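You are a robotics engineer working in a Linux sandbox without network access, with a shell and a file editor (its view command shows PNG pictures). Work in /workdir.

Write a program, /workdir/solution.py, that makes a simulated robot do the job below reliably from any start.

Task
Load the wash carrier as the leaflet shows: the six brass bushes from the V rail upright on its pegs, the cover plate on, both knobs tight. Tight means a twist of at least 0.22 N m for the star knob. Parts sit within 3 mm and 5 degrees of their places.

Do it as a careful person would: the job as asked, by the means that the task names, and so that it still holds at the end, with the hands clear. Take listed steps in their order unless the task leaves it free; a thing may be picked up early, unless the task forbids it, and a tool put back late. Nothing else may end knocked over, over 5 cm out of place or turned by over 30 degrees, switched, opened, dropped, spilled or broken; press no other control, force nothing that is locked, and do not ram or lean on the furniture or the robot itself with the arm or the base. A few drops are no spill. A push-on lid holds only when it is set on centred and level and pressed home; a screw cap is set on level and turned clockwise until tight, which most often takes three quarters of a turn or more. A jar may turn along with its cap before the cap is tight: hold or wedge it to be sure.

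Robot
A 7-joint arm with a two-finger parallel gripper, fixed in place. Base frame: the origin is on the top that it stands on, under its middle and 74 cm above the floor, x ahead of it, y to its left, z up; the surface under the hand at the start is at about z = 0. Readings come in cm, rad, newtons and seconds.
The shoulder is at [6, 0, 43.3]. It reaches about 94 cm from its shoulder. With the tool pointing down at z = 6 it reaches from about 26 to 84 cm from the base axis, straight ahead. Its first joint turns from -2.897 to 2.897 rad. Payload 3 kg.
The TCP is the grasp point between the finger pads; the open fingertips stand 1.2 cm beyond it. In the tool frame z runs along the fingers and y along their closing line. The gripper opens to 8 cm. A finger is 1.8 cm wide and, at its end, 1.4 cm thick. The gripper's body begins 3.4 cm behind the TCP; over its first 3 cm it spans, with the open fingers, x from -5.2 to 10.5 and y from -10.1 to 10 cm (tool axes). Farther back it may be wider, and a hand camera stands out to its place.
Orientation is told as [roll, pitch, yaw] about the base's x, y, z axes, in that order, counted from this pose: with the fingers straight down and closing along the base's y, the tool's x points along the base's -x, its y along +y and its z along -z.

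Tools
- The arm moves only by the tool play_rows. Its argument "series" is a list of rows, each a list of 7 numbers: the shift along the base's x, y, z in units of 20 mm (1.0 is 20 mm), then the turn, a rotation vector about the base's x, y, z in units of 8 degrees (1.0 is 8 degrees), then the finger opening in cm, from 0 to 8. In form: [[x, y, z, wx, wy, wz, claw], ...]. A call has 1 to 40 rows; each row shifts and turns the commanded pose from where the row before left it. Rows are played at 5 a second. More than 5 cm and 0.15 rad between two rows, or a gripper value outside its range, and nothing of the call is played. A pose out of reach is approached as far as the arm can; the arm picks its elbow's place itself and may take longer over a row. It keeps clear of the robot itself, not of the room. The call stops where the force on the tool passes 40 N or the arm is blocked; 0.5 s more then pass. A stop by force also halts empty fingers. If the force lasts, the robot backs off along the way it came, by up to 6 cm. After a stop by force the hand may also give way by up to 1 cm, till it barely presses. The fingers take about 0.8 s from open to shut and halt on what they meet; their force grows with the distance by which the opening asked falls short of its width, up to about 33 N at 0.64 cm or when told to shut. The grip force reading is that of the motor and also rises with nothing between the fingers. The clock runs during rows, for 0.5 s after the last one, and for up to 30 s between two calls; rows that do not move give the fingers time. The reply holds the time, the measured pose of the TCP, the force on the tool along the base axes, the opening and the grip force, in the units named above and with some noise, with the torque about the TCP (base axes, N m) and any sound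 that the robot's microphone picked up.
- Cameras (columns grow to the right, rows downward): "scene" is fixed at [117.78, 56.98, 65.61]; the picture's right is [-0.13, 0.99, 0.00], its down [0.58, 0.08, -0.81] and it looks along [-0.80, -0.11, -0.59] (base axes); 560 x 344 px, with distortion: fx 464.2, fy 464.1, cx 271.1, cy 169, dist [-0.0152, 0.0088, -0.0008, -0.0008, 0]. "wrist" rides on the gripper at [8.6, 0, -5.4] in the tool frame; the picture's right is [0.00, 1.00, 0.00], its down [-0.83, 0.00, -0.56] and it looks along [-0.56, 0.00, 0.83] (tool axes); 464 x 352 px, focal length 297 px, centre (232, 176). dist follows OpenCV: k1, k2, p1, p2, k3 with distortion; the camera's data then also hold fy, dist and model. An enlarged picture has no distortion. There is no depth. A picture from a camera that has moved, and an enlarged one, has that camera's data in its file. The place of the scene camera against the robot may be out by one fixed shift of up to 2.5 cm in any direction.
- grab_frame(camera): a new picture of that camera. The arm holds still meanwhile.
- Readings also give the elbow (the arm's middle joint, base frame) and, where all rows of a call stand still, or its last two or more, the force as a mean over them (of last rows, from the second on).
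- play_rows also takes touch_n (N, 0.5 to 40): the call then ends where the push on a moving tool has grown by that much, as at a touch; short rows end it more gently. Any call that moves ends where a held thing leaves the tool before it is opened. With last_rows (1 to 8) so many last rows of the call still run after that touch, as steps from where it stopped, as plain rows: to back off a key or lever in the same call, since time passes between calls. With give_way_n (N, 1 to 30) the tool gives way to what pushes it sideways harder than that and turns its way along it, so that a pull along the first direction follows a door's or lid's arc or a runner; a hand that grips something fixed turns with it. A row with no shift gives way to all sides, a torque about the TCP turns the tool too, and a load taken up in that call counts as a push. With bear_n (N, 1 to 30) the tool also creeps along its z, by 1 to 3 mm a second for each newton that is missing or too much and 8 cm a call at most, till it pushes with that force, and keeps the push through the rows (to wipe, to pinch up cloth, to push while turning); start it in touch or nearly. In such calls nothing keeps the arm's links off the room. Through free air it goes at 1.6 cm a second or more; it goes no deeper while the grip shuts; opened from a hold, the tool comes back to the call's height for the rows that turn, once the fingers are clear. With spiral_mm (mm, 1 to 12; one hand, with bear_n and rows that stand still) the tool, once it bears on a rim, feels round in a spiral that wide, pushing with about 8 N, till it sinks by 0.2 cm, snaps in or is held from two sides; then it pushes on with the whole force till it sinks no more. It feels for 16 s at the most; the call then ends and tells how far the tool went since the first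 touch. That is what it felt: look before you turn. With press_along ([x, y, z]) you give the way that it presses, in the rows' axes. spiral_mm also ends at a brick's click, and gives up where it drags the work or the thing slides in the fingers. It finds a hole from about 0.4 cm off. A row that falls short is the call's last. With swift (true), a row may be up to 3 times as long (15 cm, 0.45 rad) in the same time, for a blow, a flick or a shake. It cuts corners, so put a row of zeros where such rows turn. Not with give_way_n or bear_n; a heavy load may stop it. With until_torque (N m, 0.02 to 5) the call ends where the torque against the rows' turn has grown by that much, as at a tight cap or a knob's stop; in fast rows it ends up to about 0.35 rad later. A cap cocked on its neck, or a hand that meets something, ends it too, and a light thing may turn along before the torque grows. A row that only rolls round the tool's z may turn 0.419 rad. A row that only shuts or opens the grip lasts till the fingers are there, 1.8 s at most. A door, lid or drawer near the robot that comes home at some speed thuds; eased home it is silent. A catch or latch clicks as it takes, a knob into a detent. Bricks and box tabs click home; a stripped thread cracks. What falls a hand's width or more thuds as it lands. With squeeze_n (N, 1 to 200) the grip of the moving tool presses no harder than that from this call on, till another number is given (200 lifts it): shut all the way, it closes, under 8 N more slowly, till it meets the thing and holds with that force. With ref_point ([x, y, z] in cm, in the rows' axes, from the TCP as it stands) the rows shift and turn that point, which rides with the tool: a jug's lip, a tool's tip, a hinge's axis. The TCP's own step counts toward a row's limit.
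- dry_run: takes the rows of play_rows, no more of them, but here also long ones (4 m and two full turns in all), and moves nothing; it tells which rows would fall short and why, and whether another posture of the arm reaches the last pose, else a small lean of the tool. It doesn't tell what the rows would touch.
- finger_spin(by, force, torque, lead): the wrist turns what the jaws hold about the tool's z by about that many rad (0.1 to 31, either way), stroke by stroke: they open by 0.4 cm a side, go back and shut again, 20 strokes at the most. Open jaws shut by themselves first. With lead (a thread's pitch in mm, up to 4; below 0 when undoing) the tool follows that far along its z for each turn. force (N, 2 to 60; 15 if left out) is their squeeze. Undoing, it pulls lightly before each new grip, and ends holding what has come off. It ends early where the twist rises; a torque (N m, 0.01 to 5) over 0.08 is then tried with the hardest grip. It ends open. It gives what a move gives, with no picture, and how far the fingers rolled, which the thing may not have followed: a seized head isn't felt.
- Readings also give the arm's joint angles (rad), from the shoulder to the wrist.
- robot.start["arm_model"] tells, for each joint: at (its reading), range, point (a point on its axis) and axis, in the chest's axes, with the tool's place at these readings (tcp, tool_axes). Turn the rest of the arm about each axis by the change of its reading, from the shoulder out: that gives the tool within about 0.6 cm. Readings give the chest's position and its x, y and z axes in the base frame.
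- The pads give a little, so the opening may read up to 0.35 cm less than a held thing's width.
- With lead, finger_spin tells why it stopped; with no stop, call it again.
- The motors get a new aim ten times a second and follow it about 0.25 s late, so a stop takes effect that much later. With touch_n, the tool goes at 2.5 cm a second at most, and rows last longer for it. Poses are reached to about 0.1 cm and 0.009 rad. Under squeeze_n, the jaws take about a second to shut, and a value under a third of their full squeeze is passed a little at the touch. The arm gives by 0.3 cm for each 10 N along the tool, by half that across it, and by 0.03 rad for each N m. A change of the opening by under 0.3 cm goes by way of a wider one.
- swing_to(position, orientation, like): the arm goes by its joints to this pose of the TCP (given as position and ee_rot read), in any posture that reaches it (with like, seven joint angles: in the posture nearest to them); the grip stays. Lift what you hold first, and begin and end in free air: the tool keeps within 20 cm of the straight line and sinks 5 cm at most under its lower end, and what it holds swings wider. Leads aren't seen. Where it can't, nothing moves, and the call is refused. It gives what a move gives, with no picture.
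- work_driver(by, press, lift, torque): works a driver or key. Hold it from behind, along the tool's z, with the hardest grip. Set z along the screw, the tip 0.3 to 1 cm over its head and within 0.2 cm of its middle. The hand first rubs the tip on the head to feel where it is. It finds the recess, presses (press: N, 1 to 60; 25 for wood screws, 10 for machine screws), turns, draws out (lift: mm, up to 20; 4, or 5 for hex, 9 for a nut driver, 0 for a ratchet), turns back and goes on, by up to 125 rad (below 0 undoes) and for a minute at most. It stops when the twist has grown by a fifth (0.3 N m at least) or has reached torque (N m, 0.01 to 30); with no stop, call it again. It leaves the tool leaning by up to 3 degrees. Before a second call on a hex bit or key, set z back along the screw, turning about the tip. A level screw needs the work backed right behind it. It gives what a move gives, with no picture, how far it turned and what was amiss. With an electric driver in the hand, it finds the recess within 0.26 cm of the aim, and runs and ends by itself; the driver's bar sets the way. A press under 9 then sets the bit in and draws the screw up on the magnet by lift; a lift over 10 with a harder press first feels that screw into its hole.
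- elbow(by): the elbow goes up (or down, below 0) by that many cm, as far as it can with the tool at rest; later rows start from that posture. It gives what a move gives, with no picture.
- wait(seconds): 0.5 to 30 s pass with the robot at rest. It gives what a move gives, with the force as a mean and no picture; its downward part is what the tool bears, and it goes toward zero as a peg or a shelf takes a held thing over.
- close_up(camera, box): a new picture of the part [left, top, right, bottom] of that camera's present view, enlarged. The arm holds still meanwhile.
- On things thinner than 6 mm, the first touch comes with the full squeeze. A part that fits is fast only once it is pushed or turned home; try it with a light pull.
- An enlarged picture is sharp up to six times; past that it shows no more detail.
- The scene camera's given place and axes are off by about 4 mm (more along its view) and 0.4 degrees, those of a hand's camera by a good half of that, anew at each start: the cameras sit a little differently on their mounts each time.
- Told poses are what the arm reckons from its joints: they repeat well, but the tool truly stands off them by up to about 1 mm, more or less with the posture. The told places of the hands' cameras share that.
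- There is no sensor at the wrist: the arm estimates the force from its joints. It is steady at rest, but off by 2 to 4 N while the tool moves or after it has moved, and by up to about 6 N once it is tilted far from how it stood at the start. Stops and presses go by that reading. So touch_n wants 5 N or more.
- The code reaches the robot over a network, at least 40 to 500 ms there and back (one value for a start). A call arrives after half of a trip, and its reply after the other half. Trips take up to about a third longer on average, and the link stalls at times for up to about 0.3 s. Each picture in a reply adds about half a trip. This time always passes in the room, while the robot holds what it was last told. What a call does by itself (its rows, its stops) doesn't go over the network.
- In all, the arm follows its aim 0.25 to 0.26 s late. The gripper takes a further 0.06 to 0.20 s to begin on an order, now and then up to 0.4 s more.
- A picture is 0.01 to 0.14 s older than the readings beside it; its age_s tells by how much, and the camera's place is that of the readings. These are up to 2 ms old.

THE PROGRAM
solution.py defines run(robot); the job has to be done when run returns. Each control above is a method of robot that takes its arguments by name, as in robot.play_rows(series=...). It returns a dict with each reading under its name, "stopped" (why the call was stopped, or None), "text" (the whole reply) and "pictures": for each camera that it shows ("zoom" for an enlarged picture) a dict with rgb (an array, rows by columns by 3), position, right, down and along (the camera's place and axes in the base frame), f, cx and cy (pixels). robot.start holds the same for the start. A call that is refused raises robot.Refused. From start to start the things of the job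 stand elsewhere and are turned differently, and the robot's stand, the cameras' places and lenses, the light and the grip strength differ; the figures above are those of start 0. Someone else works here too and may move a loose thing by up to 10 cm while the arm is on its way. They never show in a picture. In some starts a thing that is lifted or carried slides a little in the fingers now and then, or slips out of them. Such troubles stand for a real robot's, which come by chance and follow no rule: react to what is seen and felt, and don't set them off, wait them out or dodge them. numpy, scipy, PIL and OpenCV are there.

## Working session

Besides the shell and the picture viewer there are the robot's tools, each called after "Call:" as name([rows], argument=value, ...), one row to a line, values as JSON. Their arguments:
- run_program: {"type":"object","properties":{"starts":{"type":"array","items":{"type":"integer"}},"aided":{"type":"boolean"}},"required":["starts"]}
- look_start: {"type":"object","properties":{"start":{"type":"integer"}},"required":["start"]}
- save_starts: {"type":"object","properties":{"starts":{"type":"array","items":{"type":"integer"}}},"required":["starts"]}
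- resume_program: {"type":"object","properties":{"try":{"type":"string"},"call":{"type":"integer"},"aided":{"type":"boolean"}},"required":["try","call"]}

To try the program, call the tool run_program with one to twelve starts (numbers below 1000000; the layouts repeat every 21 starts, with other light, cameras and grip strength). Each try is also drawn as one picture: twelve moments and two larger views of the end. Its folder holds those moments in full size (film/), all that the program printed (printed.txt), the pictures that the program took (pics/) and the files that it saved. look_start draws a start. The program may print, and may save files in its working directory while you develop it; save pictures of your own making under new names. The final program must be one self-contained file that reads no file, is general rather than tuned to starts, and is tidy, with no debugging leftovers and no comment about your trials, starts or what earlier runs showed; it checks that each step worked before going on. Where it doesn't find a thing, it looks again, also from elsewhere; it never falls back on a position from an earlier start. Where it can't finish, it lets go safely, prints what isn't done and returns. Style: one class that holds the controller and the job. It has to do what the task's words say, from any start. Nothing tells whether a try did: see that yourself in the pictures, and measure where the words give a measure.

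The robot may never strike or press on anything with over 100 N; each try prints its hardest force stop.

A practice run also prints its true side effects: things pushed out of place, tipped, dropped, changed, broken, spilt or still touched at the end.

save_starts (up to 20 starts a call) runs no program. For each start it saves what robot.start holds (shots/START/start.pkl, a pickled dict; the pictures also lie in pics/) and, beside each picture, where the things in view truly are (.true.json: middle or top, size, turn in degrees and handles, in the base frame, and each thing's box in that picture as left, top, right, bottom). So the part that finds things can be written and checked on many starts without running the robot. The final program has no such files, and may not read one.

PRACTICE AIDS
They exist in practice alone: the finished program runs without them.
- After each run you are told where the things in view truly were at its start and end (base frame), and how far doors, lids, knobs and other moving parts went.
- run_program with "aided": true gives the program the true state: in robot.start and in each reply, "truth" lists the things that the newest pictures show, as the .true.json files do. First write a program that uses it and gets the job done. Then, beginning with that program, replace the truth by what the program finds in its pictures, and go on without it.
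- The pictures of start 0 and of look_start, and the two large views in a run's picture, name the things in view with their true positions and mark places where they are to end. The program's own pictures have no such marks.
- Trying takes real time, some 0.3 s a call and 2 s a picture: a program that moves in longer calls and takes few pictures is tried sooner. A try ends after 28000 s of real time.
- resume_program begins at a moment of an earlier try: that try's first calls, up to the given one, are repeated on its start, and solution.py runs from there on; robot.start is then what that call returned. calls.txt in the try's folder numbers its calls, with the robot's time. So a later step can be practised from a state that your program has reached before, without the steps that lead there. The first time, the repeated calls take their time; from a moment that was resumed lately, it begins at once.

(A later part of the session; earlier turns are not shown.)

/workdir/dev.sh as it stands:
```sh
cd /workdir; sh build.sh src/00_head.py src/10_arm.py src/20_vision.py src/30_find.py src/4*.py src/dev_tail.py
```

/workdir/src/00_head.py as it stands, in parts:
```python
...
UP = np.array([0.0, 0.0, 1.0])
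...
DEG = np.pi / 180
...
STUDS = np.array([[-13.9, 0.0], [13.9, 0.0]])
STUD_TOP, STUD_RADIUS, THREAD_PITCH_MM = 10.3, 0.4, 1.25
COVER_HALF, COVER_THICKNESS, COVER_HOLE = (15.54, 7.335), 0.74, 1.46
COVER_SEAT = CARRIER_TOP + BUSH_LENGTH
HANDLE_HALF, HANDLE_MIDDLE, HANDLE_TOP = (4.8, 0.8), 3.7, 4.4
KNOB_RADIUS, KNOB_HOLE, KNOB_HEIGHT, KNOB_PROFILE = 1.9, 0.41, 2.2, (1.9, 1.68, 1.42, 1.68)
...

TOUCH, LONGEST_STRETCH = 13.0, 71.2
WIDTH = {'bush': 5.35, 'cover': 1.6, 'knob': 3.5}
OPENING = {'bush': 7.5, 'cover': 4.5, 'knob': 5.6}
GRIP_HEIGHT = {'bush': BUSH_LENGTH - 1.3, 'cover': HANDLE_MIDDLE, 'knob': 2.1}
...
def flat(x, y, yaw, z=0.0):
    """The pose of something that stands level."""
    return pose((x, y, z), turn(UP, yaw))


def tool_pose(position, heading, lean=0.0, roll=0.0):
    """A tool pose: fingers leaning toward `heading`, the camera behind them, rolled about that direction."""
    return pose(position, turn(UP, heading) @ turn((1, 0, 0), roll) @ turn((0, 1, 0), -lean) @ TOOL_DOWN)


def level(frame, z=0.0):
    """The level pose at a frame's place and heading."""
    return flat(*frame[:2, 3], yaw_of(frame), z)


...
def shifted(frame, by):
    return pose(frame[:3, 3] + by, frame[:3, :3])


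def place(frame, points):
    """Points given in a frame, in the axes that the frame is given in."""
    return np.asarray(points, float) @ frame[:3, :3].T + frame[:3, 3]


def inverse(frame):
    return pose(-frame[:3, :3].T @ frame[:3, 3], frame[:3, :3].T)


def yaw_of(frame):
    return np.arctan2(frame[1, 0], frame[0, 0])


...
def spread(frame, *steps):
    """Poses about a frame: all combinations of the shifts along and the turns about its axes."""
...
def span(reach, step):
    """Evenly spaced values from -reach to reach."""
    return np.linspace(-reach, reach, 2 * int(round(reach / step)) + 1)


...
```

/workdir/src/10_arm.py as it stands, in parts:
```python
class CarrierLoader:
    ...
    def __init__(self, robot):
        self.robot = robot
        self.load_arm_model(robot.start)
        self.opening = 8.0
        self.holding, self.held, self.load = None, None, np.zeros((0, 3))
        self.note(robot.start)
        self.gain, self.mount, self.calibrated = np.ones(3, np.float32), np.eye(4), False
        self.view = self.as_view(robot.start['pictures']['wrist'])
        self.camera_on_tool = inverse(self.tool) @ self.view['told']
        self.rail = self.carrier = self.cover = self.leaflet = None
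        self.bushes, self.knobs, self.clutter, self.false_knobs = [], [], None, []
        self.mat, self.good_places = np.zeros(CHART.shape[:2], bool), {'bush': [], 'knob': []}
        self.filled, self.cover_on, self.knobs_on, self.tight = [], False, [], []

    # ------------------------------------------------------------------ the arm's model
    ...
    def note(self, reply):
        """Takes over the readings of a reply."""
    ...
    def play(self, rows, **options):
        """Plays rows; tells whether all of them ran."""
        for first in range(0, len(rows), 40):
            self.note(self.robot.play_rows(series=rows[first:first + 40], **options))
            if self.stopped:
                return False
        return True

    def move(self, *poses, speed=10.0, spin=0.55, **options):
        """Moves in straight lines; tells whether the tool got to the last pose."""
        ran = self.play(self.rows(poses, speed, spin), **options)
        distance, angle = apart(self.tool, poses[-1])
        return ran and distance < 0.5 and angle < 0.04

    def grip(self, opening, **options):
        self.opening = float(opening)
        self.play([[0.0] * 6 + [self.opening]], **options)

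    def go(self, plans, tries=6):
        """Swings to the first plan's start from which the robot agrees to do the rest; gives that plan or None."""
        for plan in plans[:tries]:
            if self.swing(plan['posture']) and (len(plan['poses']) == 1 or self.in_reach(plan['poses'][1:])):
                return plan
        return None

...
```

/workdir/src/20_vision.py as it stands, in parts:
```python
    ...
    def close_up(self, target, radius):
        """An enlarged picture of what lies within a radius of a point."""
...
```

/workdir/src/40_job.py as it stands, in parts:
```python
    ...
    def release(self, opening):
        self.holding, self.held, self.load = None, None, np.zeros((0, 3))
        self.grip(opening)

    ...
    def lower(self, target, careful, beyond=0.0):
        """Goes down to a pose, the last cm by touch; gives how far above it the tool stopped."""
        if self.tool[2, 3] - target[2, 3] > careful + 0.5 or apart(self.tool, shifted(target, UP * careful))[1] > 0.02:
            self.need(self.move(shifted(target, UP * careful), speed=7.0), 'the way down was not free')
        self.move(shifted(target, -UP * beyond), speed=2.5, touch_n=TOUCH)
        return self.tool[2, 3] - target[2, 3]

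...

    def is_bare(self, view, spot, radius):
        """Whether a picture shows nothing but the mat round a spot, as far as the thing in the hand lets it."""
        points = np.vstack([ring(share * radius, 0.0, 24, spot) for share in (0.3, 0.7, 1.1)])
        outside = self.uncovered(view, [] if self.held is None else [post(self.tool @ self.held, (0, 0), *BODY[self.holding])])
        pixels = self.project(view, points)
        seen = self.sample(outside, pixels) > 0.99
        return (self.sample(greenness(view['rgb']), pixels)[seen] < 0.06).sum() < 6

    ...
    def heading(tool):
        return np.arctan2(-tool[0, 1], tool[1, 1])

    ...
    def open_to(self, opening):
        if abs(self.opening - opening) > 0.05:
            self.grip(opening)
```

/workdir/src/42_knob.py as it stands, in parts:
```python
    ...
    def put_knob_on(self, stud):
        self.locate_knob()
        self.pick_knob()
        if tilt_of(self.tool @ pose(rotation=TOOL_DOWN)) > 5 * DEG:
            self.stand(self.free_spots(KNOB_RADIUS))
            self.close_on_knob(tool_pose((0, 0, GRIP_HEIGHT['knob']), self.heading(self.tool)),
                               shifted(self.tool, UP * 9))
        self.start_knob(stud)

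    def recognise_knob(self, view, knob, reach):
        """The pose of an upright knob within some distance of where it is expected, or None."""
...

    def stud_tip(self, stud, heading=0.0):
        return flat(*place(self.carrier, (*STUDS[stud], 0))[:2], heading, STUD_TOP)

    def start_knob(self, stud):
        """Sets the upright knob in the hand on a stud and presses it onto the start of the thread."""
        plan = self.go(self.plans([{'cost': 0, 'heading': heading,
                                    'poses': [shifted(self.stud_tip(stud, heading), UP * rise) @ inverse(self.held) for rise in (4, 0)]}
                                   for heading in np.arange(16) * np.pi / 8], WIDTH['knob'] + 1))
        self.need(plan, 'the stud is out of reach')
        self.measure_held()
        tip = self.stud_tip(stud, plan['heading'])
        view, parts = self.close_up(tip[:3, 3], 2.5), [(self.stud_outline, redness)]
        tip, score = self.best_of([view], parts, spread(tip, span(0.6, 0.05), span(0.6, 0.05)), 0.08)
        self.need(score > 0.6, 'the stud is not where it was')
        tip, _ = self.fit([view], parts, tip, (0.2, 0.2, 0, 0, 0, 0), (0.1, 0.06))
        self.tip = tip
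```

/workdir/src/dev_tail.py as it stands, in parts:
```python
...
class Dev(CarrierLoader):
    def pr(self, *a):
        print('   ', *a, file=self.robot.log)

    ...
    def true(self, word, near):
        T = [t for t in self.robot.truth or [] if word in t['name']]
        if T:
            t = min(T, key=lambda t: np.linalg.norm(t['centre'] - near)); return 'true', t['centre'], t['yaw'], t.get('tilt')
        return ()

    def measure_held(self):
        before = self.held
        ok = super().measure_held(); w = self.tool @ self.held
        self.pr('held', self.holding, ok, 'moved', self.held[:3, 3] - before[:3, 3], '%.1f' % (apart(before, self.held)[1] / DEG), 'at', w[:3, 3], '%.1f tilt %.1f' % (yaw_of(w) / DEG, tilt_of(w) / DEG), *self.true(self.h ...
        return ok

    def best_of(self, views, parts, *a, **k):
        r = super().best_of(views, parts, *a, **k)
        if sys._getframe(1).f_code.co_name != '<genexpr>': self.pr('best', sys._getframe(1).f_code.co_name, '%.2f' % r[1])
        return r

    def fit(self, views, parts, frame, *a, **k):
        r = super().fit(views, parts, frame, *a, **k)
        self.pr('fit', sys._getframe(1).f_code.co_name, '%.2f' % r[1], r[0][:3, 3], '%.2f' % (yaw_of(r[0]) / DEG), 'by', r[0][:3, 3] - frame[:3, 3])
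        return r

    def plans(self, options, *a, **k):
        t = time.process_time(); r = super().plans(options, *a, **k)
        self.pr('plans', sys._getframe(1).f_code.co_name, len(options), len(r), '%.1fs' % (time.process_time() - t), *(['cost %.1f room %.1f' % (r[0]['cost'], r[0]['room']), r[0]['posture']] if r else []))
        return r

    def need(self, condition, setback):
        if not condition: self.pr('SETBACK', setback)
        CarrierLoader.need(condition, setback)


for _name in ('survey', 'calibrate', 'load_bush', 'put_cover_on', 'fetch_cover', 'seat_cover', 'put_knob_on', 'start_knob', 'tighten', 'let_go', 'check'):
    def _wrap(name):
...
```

View /workdir/tmp/s.png

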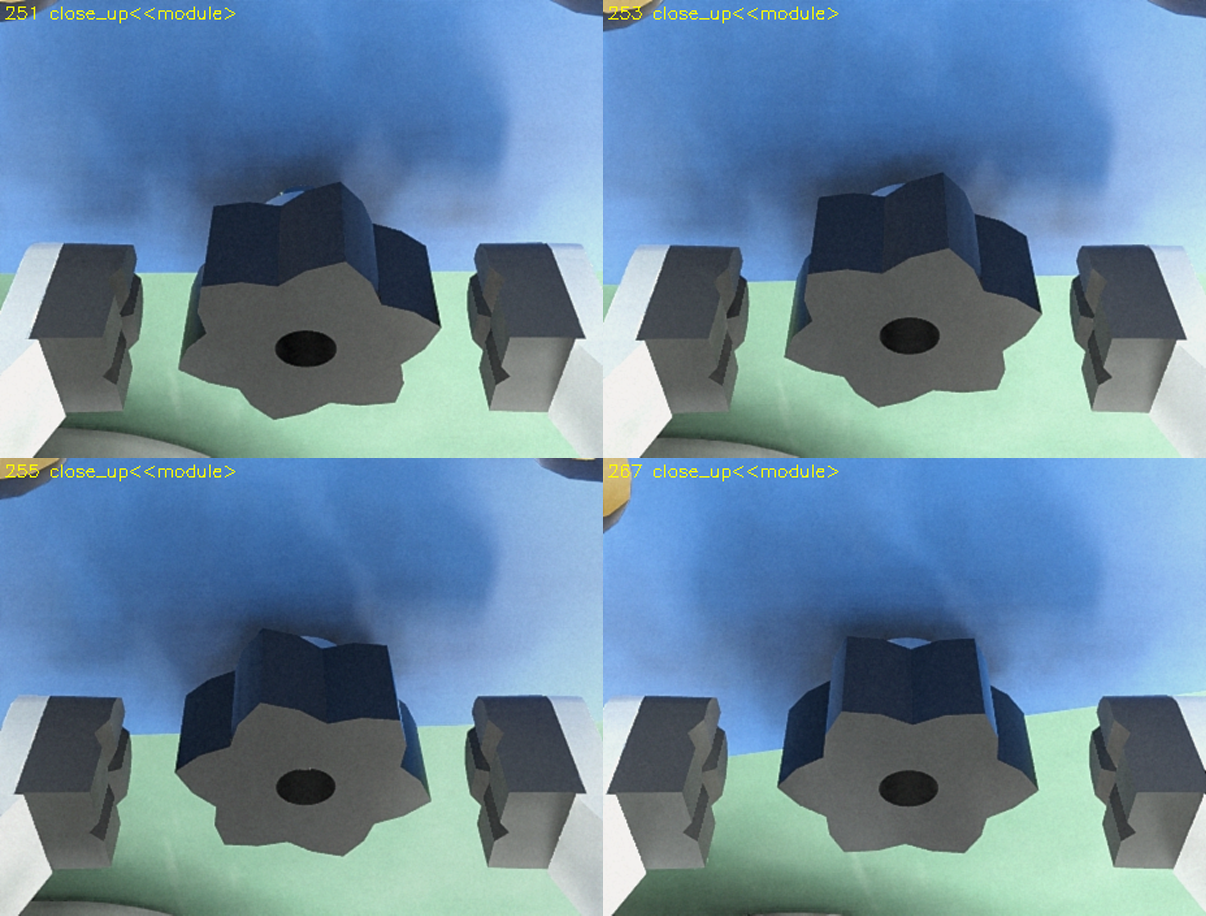

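View /workdir/runs/022_start1/film.png

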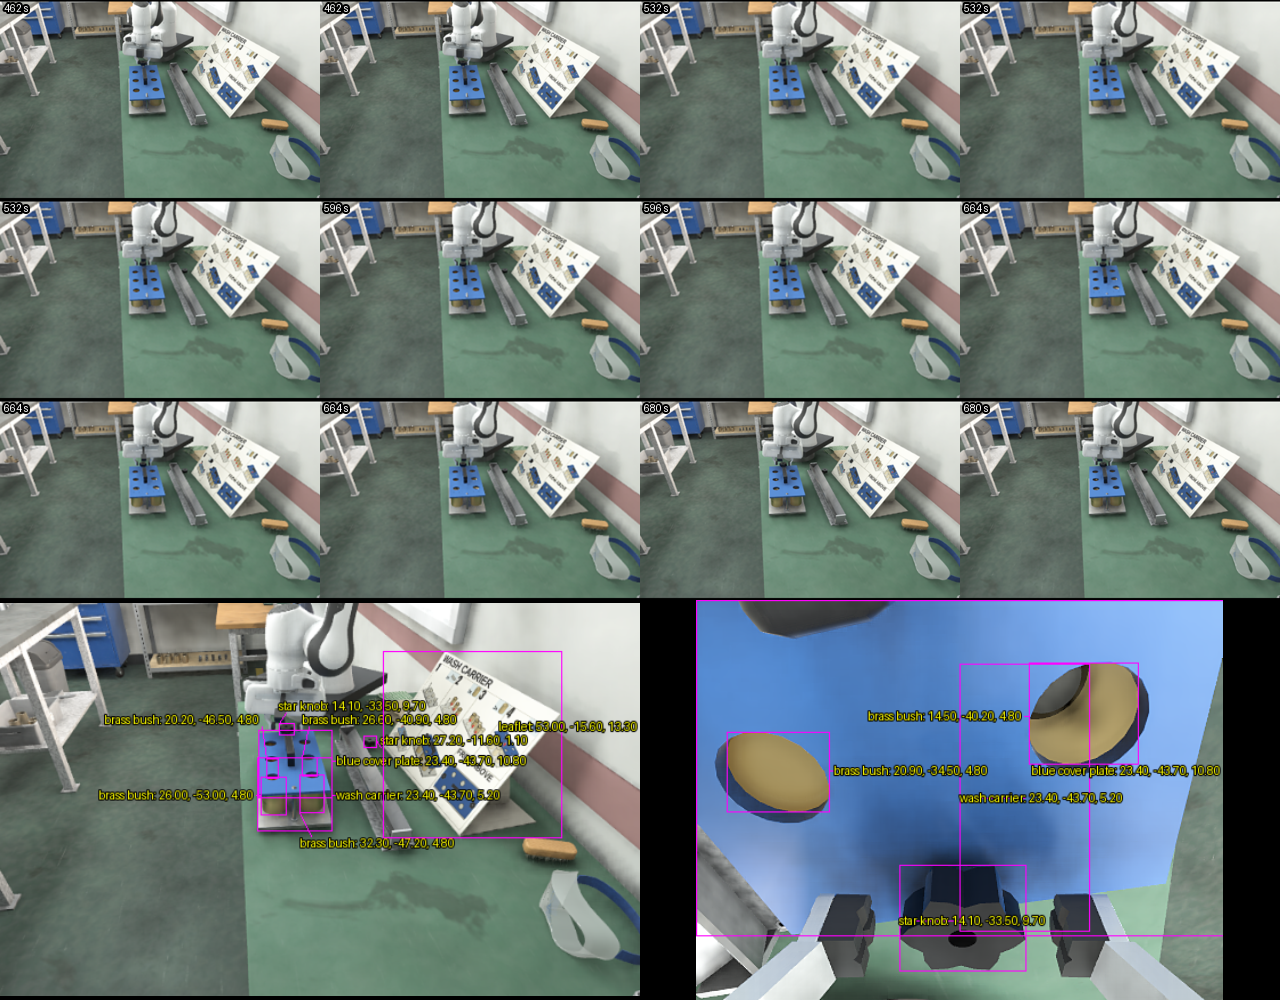

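```bash
cd /workdir && python - <<'E'
p='src/42_knob.py'; s=open(p).read()
a=s.index("    def stud_tip")
s=s[:a]+'''    def start_knob(self, stud):
        """Sets the upright knob in the hand on a stud, presses it onto the start of the thread and lets go."""
        tips = [self.carrier @ flat(*STUDS[stud], heading, STUD_TOP) for heading in np.arange(16) * np.pi / 8]
        plan = self.go(self.plans([{'cost': 0, 'tip': tip, 'poses': [shifted(tip, UP * rise) @ inverse(self.held) for rise in (4, 0)]}
                                   for tip in tips], WIDTH['knob'] + 1))
        self.need(plan, 'the stud is out of reach')
        for _ in range(3):
            self.measure_held()
            tip = self.find_stud(plan['tip'])
            self.lower(shifted(tip, -UP) @ inverse(self.held), 2.0)
            self.press_home(8, 4)
            if (self.tool @ self.held)[2, 3] < STUD_TOP - 0.45:
                self.tips[stud] = inverse(self.carrier) @ tip
                self.release(OPENING['knob'])
                self.knobs_on.append(stud)
                self.move(shifted(self.tool, UP * 4))
                return
            self.move(plan['poses'][0])
        raise RuntimeError('the knob does not go onto its stud')

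    def find_stud(self, tip):
        """The pose of a stud's tip, near where it is expected."""
        view, parts = self.close_up(tip[:3, 3], 2.5), [(self.stud_outline, redness)]
        tip, score = self.best_of([view], parts, spread(tip, span(0.6, 0.05), span(0.6, 0.05)), 0.08)
        self.need(score > 0.6, 'the stud is not where it was')
        return self.fit([view], parts, tip, (0.2, 0.2, 0, 0, 0, 0), (0.1, 0.06))[0]

    def look_at_knob(self, stud):
        """The pose of the knob on a stud, seen from where the stud's tip was seen."""
        tip = self.carrier @ self.tips[stud]
        above = tool_pose(tip[:3, 3] + UP * (4 + GRIP_HEIGHT['knob']), yaw_of(tip))
        self.open_to(OPENING['knob'])
        self.need(self.go(self.plans([{'cost': 0, 'poses': [above, shifted(above, -UP * 4)]}], self.opening, ('studs',))),
                  'the stud is out of reach')
        knob, parts = level(tip, KNOB_SEAT + 0.3), [(self.hole_outline, darkness), (self.star_outline, None)]
        view = self.close_up(place(knob, UP * KNOB_HEIGHT), 3.0)
        knob, score = self.best_of([view], parts, spread(knob, [0], span(0.3, 0.06), span(0.9, 0.06), [0], [0],
                                                         np.arange(-6, 6) * 5 * DEG), 0.1, 30.0)
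        self.need(score > 0.5, 'the knob does not show on its stud')
        return self.fit([view], parts, knob, (0, 0.2, 0.5, 0, 0, 0.2), (0.15, 0.08))[0]

    def spin(self, knob, angle, force):
        """Lowers the hand round a knob on its stud, turns it clockwise and lifts the hand; gives the reply."""
        self.need(self.lower(tool_pose(place(knob, UP * GRIP_HEIGHT['knob']), self.heading(self.tool)), 3.5) < 0.4,
                  'the fingers met something beside the knob')
        self.note(self.robot.finger_spin(by=float(angle), force=force, torque=TWIST, lead=THREAD_PITCH * 10))
        reply = self.reply
        self.grip(OPENING['knob'])
        self.move(shifted(self.tool, UP * 4))
        return reply

    def run_down(self, stud):
        """Spins a knob down to just above the cover: tightened on its own it would tip the cover over the bushes."""
        for _ in range(6):
            knob = self.look_at_knob(stud)
            way = knob[2, 3] - KNOB_SEAT - 0.08
            if way < 0.04:
                return
            self.spin(knob, min(2 * np.pi * way / THREAD_PITCH, 14), 15)
        raise RuntimeError('the knob does not take its thread')

    def tighten(self, stud):
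        for _ in range(4):
            knob = self.look_at_knob(stud)
            reply = self.spin(knob, 10, 60)
            print(reply['text'])
            if reply['stopped']:
                return
'''
s=s.replace("        self.start_knob(stud)\n\n","        self.start_knob(stud)\n\n",1)
open(p,'w').write(s)
p='src/00_head.py'; s=open(p).read()
s=s.replace("STUD_TOP, STUD_RADIUS, THREAD_PITCH_MM = 10.3, 0.4, 1.25","STUD_TOP, STUD_RADIUS, THREAD_PITCH = 10.3, 0.4, 0.125")
s=s.replace("HANDLE_HALF, HANDLE_MIDDLE","KNOB_SEAT = COVER_SEAT + COVER_THICKNESS\nHANDLE_HALF, HANDLE_MIDDLE",1)
s=s.replace("TOUCH, LONGEST_STRETCH = 13.0, 71.2","TOUCH, TWIST, LONGEST_STRETCH = 13.0, 0.35, 71.2")
open(p,'w').write(s)
p='src/10_arm.py'; s=open(p).read()
s=s.replace("        self.filled, self.cover_on, self.knobs_on, self.tight = [], False, [], []\n","        self.filled, self.cover_on, self.knobs_on, self.tight, self.tips = [], False, [], [], {}\n")
open(p,'w').write(s)
p='src/40_job.py'; s=open(p).read()
s=s.replace('''    def is_bare(''','''    def press_home(self, force, search_mm):
        """Bears down on the thing in the hand, feeling round for the way in, till it sinks no more."""
        self.play([[0.0] * 6 + [self.opening]] * 2, bear_n=force, spiral_mm=search_mm, press_along=[0, 0, -1])

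    def is_bare(''')
open(p,'w').write(s)
p='src/dev_tail.py'; s=open(p).read()
s=s.replace("'start_knob', 'tighten'","'start_knob', 'run_down', 'tighten'")
s=s.replace('''    def best_of(self''','''    def look_at_knob(self, stud):
        k = super().look_at_knob(stud)
        self.pr('knob on stud', stud, k[:3, 3], 'gap %.2f' % (k[2, 3] - KNOB_SEAT), *self.true('knob', k[:3, 3]), 'cover', *self.true('cover', k[:3, 3]))
        return k

    def best_of(self''')
open(p,'w').write(s)
E
cat > dev_main.py <<'E'
m.tips[0] = inverse(m.carrier) @ m.tip
m.release(5.6); m.knobs_on.append(0); m.move(shifted(m.tool, UP*4))
m.run_down(0)
m.put_knob_on(1)
m.run_down(1)
m.tighten(1)
m.tighten(0)
m.tighten(1)
m.look_at_knob(1); m.look_at_knob(0)
E
sh dev.sh
```

```text
(no output)
```

Call:
resume_program(try="019_start1", call=246, aided=true)

```text
start 1: the program ran to its end; ended at 985 s after 112 calls; force stops 0; side effects: none; picture: runs/023_start1/film.png
truly, at the start (base frame, cm): wash carrier middle [23.4, -43.7, 5.2], turned -48.0 degrees; brass bush middle [24.0, -17.0, 5.9], turned 45.0 degrees; brass bush middle [29.4, -22.3, 5.9], turned 45.0 degrees; brass bush middle [34.8, -27.7, 5.9], turned 45.0 degrees; brass bush middle [40.2, -33.1, 5.9], turned 45.0 degrees; brass bush middle [45.5, -38.5, 5.9], turned 45.0 degrees; brass bush middle [50.9, -43.8, 5.9], turned 45.0 degrees; blue cover plate middle [49.0, -66.7, 2.2], turned -53.0 degrees; star knob middle [27.2, -11.6, 1.1], turned 55.0 degrees; star knob middle [9.6, -21.7, 1.1], turned -121.0 degrees
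truly, at the end (base frame, cm): wash carrier middle [23.4, -43.7, 5.2], turned -48.0 degrees; brass bush middle [26.0, -53.0, 4.8], turned -3.0 degrees; brass bush middle [20.2, -46.5, 4.8], turned -2.0 degrees; brass bush middle [14.5, -40.2, 4.8], turned 43.0 degrees; brass bush middle [32.3, -47.2, 4.8], turned 87.0 degrees; brass bush middle [26.6, -40.8, 4.8], turned -3.0 degrees; brass bush middle [20.9, -34.5, 4.8], turned -3.0 degrees; blue cover plate middle [23.5, -43.8, 10.3], turned -48.0 degrees; star knob middle [32.6, -54.0, 9.8], turned 177.0 degrees; star knob middle [14.1, -33.5, 9.8], turned -55.0 degrees; leaflet middle [53.0, -15.6, 13.3], turned -39.0 degrees
state /workdir/runs/019_start1/state_246.pkl
time: 804.6
position: [32.63, -53.97, 10.79]
ee_rot: [-0.016, 0.002, -2.198]
wrist_force: [2.1, 0.0, 0.5]
mean force: [2.18, -0.02, 0.69]
moment: [0.25, 0.31, 0.15]
finger_gap: 5.25
grip_force: 0.1
joint angles: [-0.723, 0.759, -0.374, 1.939, 0.494, 0.548, 0.764]
elbow: [24.5, -20.31, 60.91]
chest position: [0.0, -0.01, 43.3]
chest axes: [[1.0, 0.0, 0.0], [0.0, 1.0, 0.0], [0.0, 0.0, 1.0]]
fingers rolled: 10.001
strokes: 5
time: 839.5
position: [32.63, -53.97, 10.82]
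ee_rot: [0.0, 0.005, -0.307]
wrist_force: [0.9, -0.8, -1.0]
mean force: [0.75, -1.12, -0.73]
moment: [0.28, 0.18, 0.27]
finger_gap: 5.25
grip_force: 0.0
joint angles: [-1.176, 0.703, 0.059, 1.969, -0.093, 0.475, -0.742]
elbow: [16.71, -24.49, 62.09]
chest position: [0.0, -0.01, 43.3]
chest axes: [[1.0, 0.0, 0.0], [0.0, 1.0, 0.0], [0.0, 0.0, 1.0]]
fingers rolled: 1.745
strokes: 4
stopped: the twist at the wrist rose to the torque asked for
time: 908.5
position: [14.07, -33.5, 11.0]
ee_rot: [-0.001, 0.003, -0.709]
wrist_force: [2.1, -1.0, -1.1]
mean force: [2.74, -1.18, -1.07]
moment: [0.23, 0.19, 0.26]
finger_gap: 5.14
grip_force: 0.0
joint angles: [-1.152, 0.354, -0.024, 2.784, 0.648, 0.009, -1.114]
elbow: [13.4, -17.19, 70.08]
chest position: [0.0, -0.01, 43.3]
chest axes: [[1.0, 0.0, 0.0], [0.0, 1.0, 0.0], [0.0, 0.0, 1.0]]
fingers rolled: 10.001
strokes: 6
time: 929.9
position: [14.14, -33.61, 10.83]
ee_rot: [-0.002, -0.009, -1.199]
wrist_force: [0.6, -1.3, -1.7]
mean force: [0.68, -1.2, -1.3]
moment: [0.16, 0.25, 0.22]
finger_gap: 5.15
grip_force: 0.0
joint angles: [-1.028, 0.379, -0.086, 2.737, 0.981, 0.035, -0.888]
elbow: [15.41, -16.89, 69.59]
chest position: [0.0, -0.01, 43.3]
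chest axes: [[1.0, 0.0, 0.0], [0.0, 1.0, 0.0], [0.0, 0.0, 1.0]]
fingers rolled: 0.035
strokes: 2
stopped: the twist at the wrist rose to the torque asked for
time: 975.9
position: [32.86, -54.02, 10.85]
ee_rot: [0.0, -0.012, -0.38]
wrist_force: [2.7, 0.4, -0.1]
mean force: [2.5, 0.31, -0.22]
moment: [0.24, 0.17, 0.2]
finger_gap: 5.29
grip_force: 0.1
joint angles: [-1.147, 0.703, 0.033, 1.972, -0.03, 0.456, -0.714]
elbow: [17.29, -24.19, 62.11]
chest position: [0.0, -0.01, 43.3]
chest axes: [[1.0, 0.0, 0.0], [0.0, 1.0, 0.0], [0.0, 0.0, 1.0]]
fingers rolled: 1.833
strokes: 5
stopped: the twist at the wrist rose to the torque asked for
```

```bash
cd /workdir; grep -v "best \|plans \|grip<\|lower<" runs/023_start1/log.txt | cut -c1-250
```

```text
249 466s play_ <module><<module>  p [14.22, -33.66, 15.5] r [  0.17  -1.6  -67.67] f [1.2, 0.5, -0.2] gap 5.54 0.1 
== 249 run_down (0,)
250 467s swing look_at_knob<look_at_knob  p [14.18, -33.5, 16.45] r [ -0.23  -0.11 -67.61] f [1.2, -1.2, -1.4] gap 5.54 0.0 
    fit look_at_knob 0.97 [ 14.17 -33.59   9.47] -82.08 by [0.06 0.01 0.03]
    knob on stud 0 [ 14.17 -33.59   9.47] gap 0.63 true [14.1, -33.5, 10.6] -142.0 0 cover true [23.4, -43.8, 10.3] -48.0 0
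255 525s finge spin<run_down {'by': 14.0, 'force': 15, 'torque': 0.35, 'lead': 1.25} p [14.12, -33.51, 11.27] r [  -0.4    -0.17 -150.63] f [1.9, -0.4, -0.7] gap 5.17 0.0 
257 527s play_ spin<run_down  p [14.03, -33.51, 15.28] r [  -0.4    -0.17 -150.63] f [0.3, -0.4, -2.5] gap 5.56 0.0 
258 530s swing look_at_knob<look_at_knob  p [14.19, -33.59, 16.42] r [  0.11   0.   -67.44] f [1.1, 0.2, -0.3] gap 5.56 0.0 
    fit look_at_knob 0.99 [ 14.17 -33.57   9.16] -45.15 by [0.01 0.   0.02]
    knob on stud 0 [ 14.17 -33.57   9.16] gap 0.32 true [14.1, -33.5, 10.3] 135.0 0 cover true [23.4, -43.8, 10.3] -48.0 0
263 578s finge spin<run_down {'by': 12.161243095904656, 'force': 15, 'torque': 0.35, 'lead': 1.25} p [14.12, -33.52, 11.05] r [ -0.29  -0.29 135.39] f [0.3, -1.0, -1.0] gap 5.24 0.0 
265 580s play_ spin<run_down  p [14.22, -33.48, 14.97] r [ -0.29  -0.4  135.5 ] f [0.9, -0.1, -0.7] gap 5.63 0.1 
266 584s swing look_at_knob<look_at_knob  p [14.16, -33.56, 16.42] r [  0.     0.11 -67.44] f [1.3, 0.4, -1.6] gap 5.63 0.1 
    fit look_at_knob 0.96 [ 14.17 -33.59   8.89] -82.79 by [0.06 0.01 0.05]
    knob on stud 0 [ 14.17 -33.59   8.89] gap 0.05 true [14.1, -33.5, 10.0] 157.0 0 cover true [23.4, -43.8, 10.3] -48.0 0
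== 268 put_knob_on (1,)
269 587s swing look_from<locate_knob  p [30.54, -15.02, 17.32] r [ -0.23  27.5  -45.21] f [1.8, -2.8, -0.2] gap 5.63 0.0 
    fit recognise_knob 1.00 [ 27.2 -11.6   0. ] -4.51 by [-0.04  0.02  0.  ]
272 592s swing pick_knob<put_knob_on  p [27.17, -11.58, 15.05] r [-0.11 -0.23 40.28] f [1.1, -0.2, -1.6] gap 5.63 0.0 
274 597s play_ pick_knob<put_knob_on {'touch_n': 20} p [27.23, -11.6, 6.15] r [-0.11  0.11 40.79] f [0.7, -1.8, 0.3] gap 5.63 0.1 
    fit recognise_knob 0.89 [ 27.27 -11.49   0.  ] -4.37 by [-0.06 -0.    0.  ]
276 600s play_ close_on_knob<pick_knob {'touch_n': 13.0} p [27.19, -11.47, 2.05] r [ 0.29  0.11 40.39] f [1.0, 0.6, -1.2] gap 5.63 0.0 
278 605s play_ close_on_knob<pick_knob  p [27.19, -11.63, 15.04] r [-0.11  0.11 40.39] f [1.0, -0.8, 0.2] gap 3.35 23.7 
== 278 start_knob (1,)
279 swing_to REFUSED it found no way there; nothing moved
281 613s play_ start_knob<method  p [32.75, -53.96, 16.49] r [  0.17   0.   -92.42] f [1.6, 0.2, -0.7] gap 3.35 23.4 
    fit measure_held 0.91 [ 32.77 -54.02  14.47] -76.96 by [0.02 0.11 0.05]
    held knob True moved [ 0.01  0.01 -0.05] 0.7 at [ 32.77 -54.02  14.47] -92.4 tilt 0.8 true [32.7, -53.9, 15.5] -77.0 1
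    fit find_stud 0.85 [ 32.64 -54.04  10.3 ] -92.57 by [ 0.01 -0.05  0.  ]
287 621s play_ press_home<start_knob {'bear_n': 8, 'spiral_mm': 4, 'press_along': [0, 0, -1]} p [32.62, -54.05, 11.52] r [  0.17   0.57 -92.88] f [2.4, -1.0, 1.7] gap 3.35 23.3 stopped in row 2: it sank and bears again, or is held from two sides; the
289 624s play_ start_knob<method  p [32.64, -54.02, 15.5] r [  0.11   0.57 -92.88] f [1.9, -0.7, -0.9] gap 5.54 0.1 
== 289 run_down (1,)
290 625s swing look_at_knob<look_at_knob  p [32.65, -54.03, 16.43] r [  0.11  -0.11 -92.48] f [2.1, -0.5, -0.7] gap 5.54 0.0 
    fit look_at_knob 0.97 [ 32.66 -54.04   9.48] -77.68 by [0.01 0.   0.1 ]
    knob on stud 1 [ 32.66 -54.04   9.48] gap 0.64 true [32.6, -54.0, 10.6] -78.0 0 cover true [23.4, -43.8, 10.3] -48.0 0
295 684s finge spin<run_down {'by': 14.0, 'force': 15, 'torque': 0.35, 'lead': 1.25} p [32.6, -53.98, 11.16] r [   0.      0.46 -174.81] f [0.3, -1.3, -0.2] gap 5.17 0.1 
297 686s play_ spin<run_down  p [32.57, -53.92, 15.19] r [   0.      0.46 -174.81] f [1.6, -0.8, -0.6] gap 5.56 0.1 
298 688s swing look_at_knob<look_at_knob  p [29.47, -48.05, 20.62] r [  -1.49    0.8  -134.01] f [0.4, -0.9, 0.0] gap 5.56 0.2 
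299 690s swing look_at_knob<look_at_knob  p [32.68, -54.02, 16.38] r [ -0.23   0.23 -92.59] f [1.7, 0.7, 0.3] gap 5.56 0.0 
    fit look_at_knob 0.99 [ 32.63 -54.04   9.22] -99.54 by [ 0.04 -0.01 -0.04]
    knob on stud 1 [ 32.63 -54.04   9.22] gap 0.38 true [32.6, -54.0, 10.3] -160.0 0 cover true [23.4, -43.8, 10.3] -48.0 0
304 748s finge spin<run_down {'by': 14.0, 'force': 15, 'torque': 0.35, 'lead': 1.25} p [32.66, -53.96, 10.91] r [   0.      1.03 -174.69] f [1.8, -0.9, -1.1] gap 5.24 0.1 
306 751s play_ spin<run_down  p [32.65, -53.87, 14.92] r [   0.      1.03 -174.69] f [1.9, 0.0, -0.7] gap 5.63 0.0 
307 753s swing look_at_knob<look_at_knob  p [29.48, -48.03, 20.56] r [  -1.32    0.97 -134.07] f [0.9, -0.4, -1.7] gap 5.63 0.2 
308 755s swing look_at_knob<look_at_knob  p [32.63, -54.04, 16.41] r [  0.17   0.11 -92.7 ] f [1.8, -0.3, -1.2] gap 5.63 0.1 
    fit look_at_knob 0.94 [ 32.64 -54.07   8.91] -122.18 by [ 0.05 -0.03  0.01]
    knob on stud 1 [ 32.64 -54.07   8.91] gap 0.07 true [32.6, -54.0, 10.0] 118.0 0 cover true [23.4, -43.8, 10.3] -48.0 0
== 310 tighten (1,)
311 756s swing look_at_knob<look_at_knob  p [32.63, -54.05, 16.42] r [  0.11   0.11 -92.59] f [1.2, -1.2, -2.1] gap 5.63 0.0 
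    fit look_at_knob 0.94 [ 32.64 -54.07   8.91] -122.19 by [ 0.05 -0.03  0.01]
    knob on stud 1 [ 32.64 -54.07   8.91] gap 0.07 true [32.6, -54.0, 10.0] 118.0 0 cover true [23.4, -43.8, 10.3] -48.0 0
316 805s finge spin<tighten {'by': 10.0, 'force': 60, 'torque': 0.35, 'lead': 1.25} p [32.63, -53.97, 10.79] r [  -0.92    0.11 -125.94] f [2.1, 0.0, 0.5] gap 5.25 0.1 
318 807s play_ spin<tighten  p [32.6, -54.0, 14.79] r [  -0.8     0.11 -125.94] f [0.3, -0.5, -0.9] gap 5.66 0.1 
319 808s swing look_at_knob<look_at_knob  p [32.64, -54.07, 16.47] r [  0.    -0.11 -92.42] f [0.9, 0.3, -2.8] gap 5.66 0.0 
    fit look_at_knob 0.89 [ 32.65 -54.04   8.74] -95.09 by [ 0.  -0.  -0.1]
    knob on stud 1 [ 32.65 -54.04   8.74] gap -0.10 true [32.6, -54.0, 9.8] -95.0 0 cover true [23.4, -43.8, 10.3] -48.0 0
324 840s finge spin<tighten {'by': 10.0, 'force': 60, 'torque': 0.35, 'lead': 1.25} p [32.63, -53.97, 10.82] r [  0.     0.29 -17.59] f [0.9, -0.8, -1.0] gap 5.25 0.0 the twist at the wrist rose to the torque asked for
326 842s play_ spin<tighten  p [32.58, -53.93, 14.79] r [  0.     0.29 -17.59] f [0.9, -1.4, -0.9] gap 5.54 0.0 
== 326 tighten (0,)
327 844s swing look_at_knob<look_at_knob  p [24.05, -46.66, 21.77] r [ -1.09   0.97 -40.51] f [2.0, -0.3, 0.4] gap 5.54 0.1 
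328 846s swing look_at_knob<look_at_knob  p [14.14, -33.56, 16.42] r [ -0.11  -0.11 -67.61] f [1.7, -1.9, -0.7] gap 5.54 0.1 
    fit look_at_knob 0.96 [ 14.16 -33.59   8.93] -82.72 by [0.05 0.01 0.03]
    knob on stud 0 [ 14.16 -33.59   8.93] gap 0.09 true [14.1, -33.5, 10.0] 157.0 0 cover true [23.5, -43.8, 10.4] -48.0 1
333 908s finge spin<tighten {'by': 10.0, 'force': 60, 'torque': 0.35, 'lead': 1.25} p [14.07, -33.5, 11.0] r [ -0.06   0.17 -40.62] f [2.1, -1.0, -1.1] gap 5.14 0.0 
335 911s play_ spin<tighten  p [14.11, -33.5, 14.98] r [  0.     0.29 -40.51] f [0.8, -1.8, 0.7] gap 5.64 0.1 
336 912s swing look_at_knob<look_at_knob  p [14.21, -33.55, 16.44] r [  0.     0.11 -67.61] f [0.9, 0.2, -1.0] gap 5.64 0.1 
    fit look_at_knob 0.99 [ 14.16 -33.56   8.77] -53.75 by [ 0.05  0.03 -0.01]
    knob on stud 0 [ 14.16 -33.56   8.77] gap -0.07 true [14.1, -33.5, 9.8] -54.0 0 cover true [23.5, -43.8, 10.3] -48.0 0
341 930s finge spin<tighten {'by': 10.0, 'force': 60, 'torque': 0.35, 'lead': 1.25} p [14.14, -33.61, 10.83] r [ -0.11  -0.52 -68.7 ] f [0.6, -1.3, -1.7] gap 5.15 0.0 the twist at the wrist rose to the torque asked for
343 932s play_ spin<tighten  p [14.14, -33.59, 14.82] r [ -0.11  -0.4  -68.81] f [1.2, -1.1, -2.0] gap 5.54 0.1 
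== 343 tighten (1,)
344 934s swing look_at_knob<look_at_knob  p [24.52, -46.47, 21.45] r [  1.72  -0.29 -79.87] f [1.5, 0.0, 0.4] gap 5.54 0.1 
345 936s swing look_at_knob<look_at_knob  p [32.65, -54.02, 16.36] r [ -0.23   0.11 -92.48] f [1.6, -0.5, -1.1] gap 5.54 0.1 
    fit look_at_knob 0.88 [ 32.64 -54.04   8.73] -122.39 by [-0.    0.   -0.11]
    knob on stud 1 [ 32.64 -54.04   8.73] gap -0.11 true [32.6, -54.0, 9.8] 177.0 0 cover true [23.5, -43.8, 10.3] -48.0 0
350 976s finge spin<tighten {'by': 10.0, 'force': 60, 'torque': 0.35, 'lead': 1.25} p [32.86, -54.02, 10.85] r [  0.    -0.69 -21.77] f [2.7, 0.4, -0.1] gap 5.29 0.1 the twist at the wrist rose to the torque asked for
352 979s play_ spin<tighten  p [32.85, -54.04, 14.86] r [  0.    -0.8  -21.89] f [-0.7, -1.1, -2.1] gap 5.59 0.1 
353 981s swing look_at_knob<look_at_knob  p [32.66, -54.03, 16.42] r [  0.    -0.17 -92.7 ] f [1.3, 1.1, -2.2] gap 5.59 0.0 
    fit look_at_knob 0.90 [ 32.69 -54.04   8.67] -122.27 by [-0.01  0.01 -0.11]
    knob on stud 1 [ 32.69 -54.04   8.67] gap -0.17 true [32.6, -54.0, 9.8] 177.0 0 cover true [23.5, -43.8, 10.3] -48.0 0
356 984s swing look_at_knob<look_at_knob  p [14.17, -33.53, 16.43] r [  0.11  -0.29 -67.38] f [1.1, -1.5, -0.5] gap 5.59 0.1 
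    fit look_at_knob 0.99 [ 14.14 -33.57   8.77] -54.33 by [ 0.03  0.03 -0.01]
    knob on stud 0 [ 14.14 -33.57   8.77] gap -0.07 true [14.1, -33.5, 9.8] -55.0 0 cover true [23.5, -43.8, 10.3] -48.0 0
```

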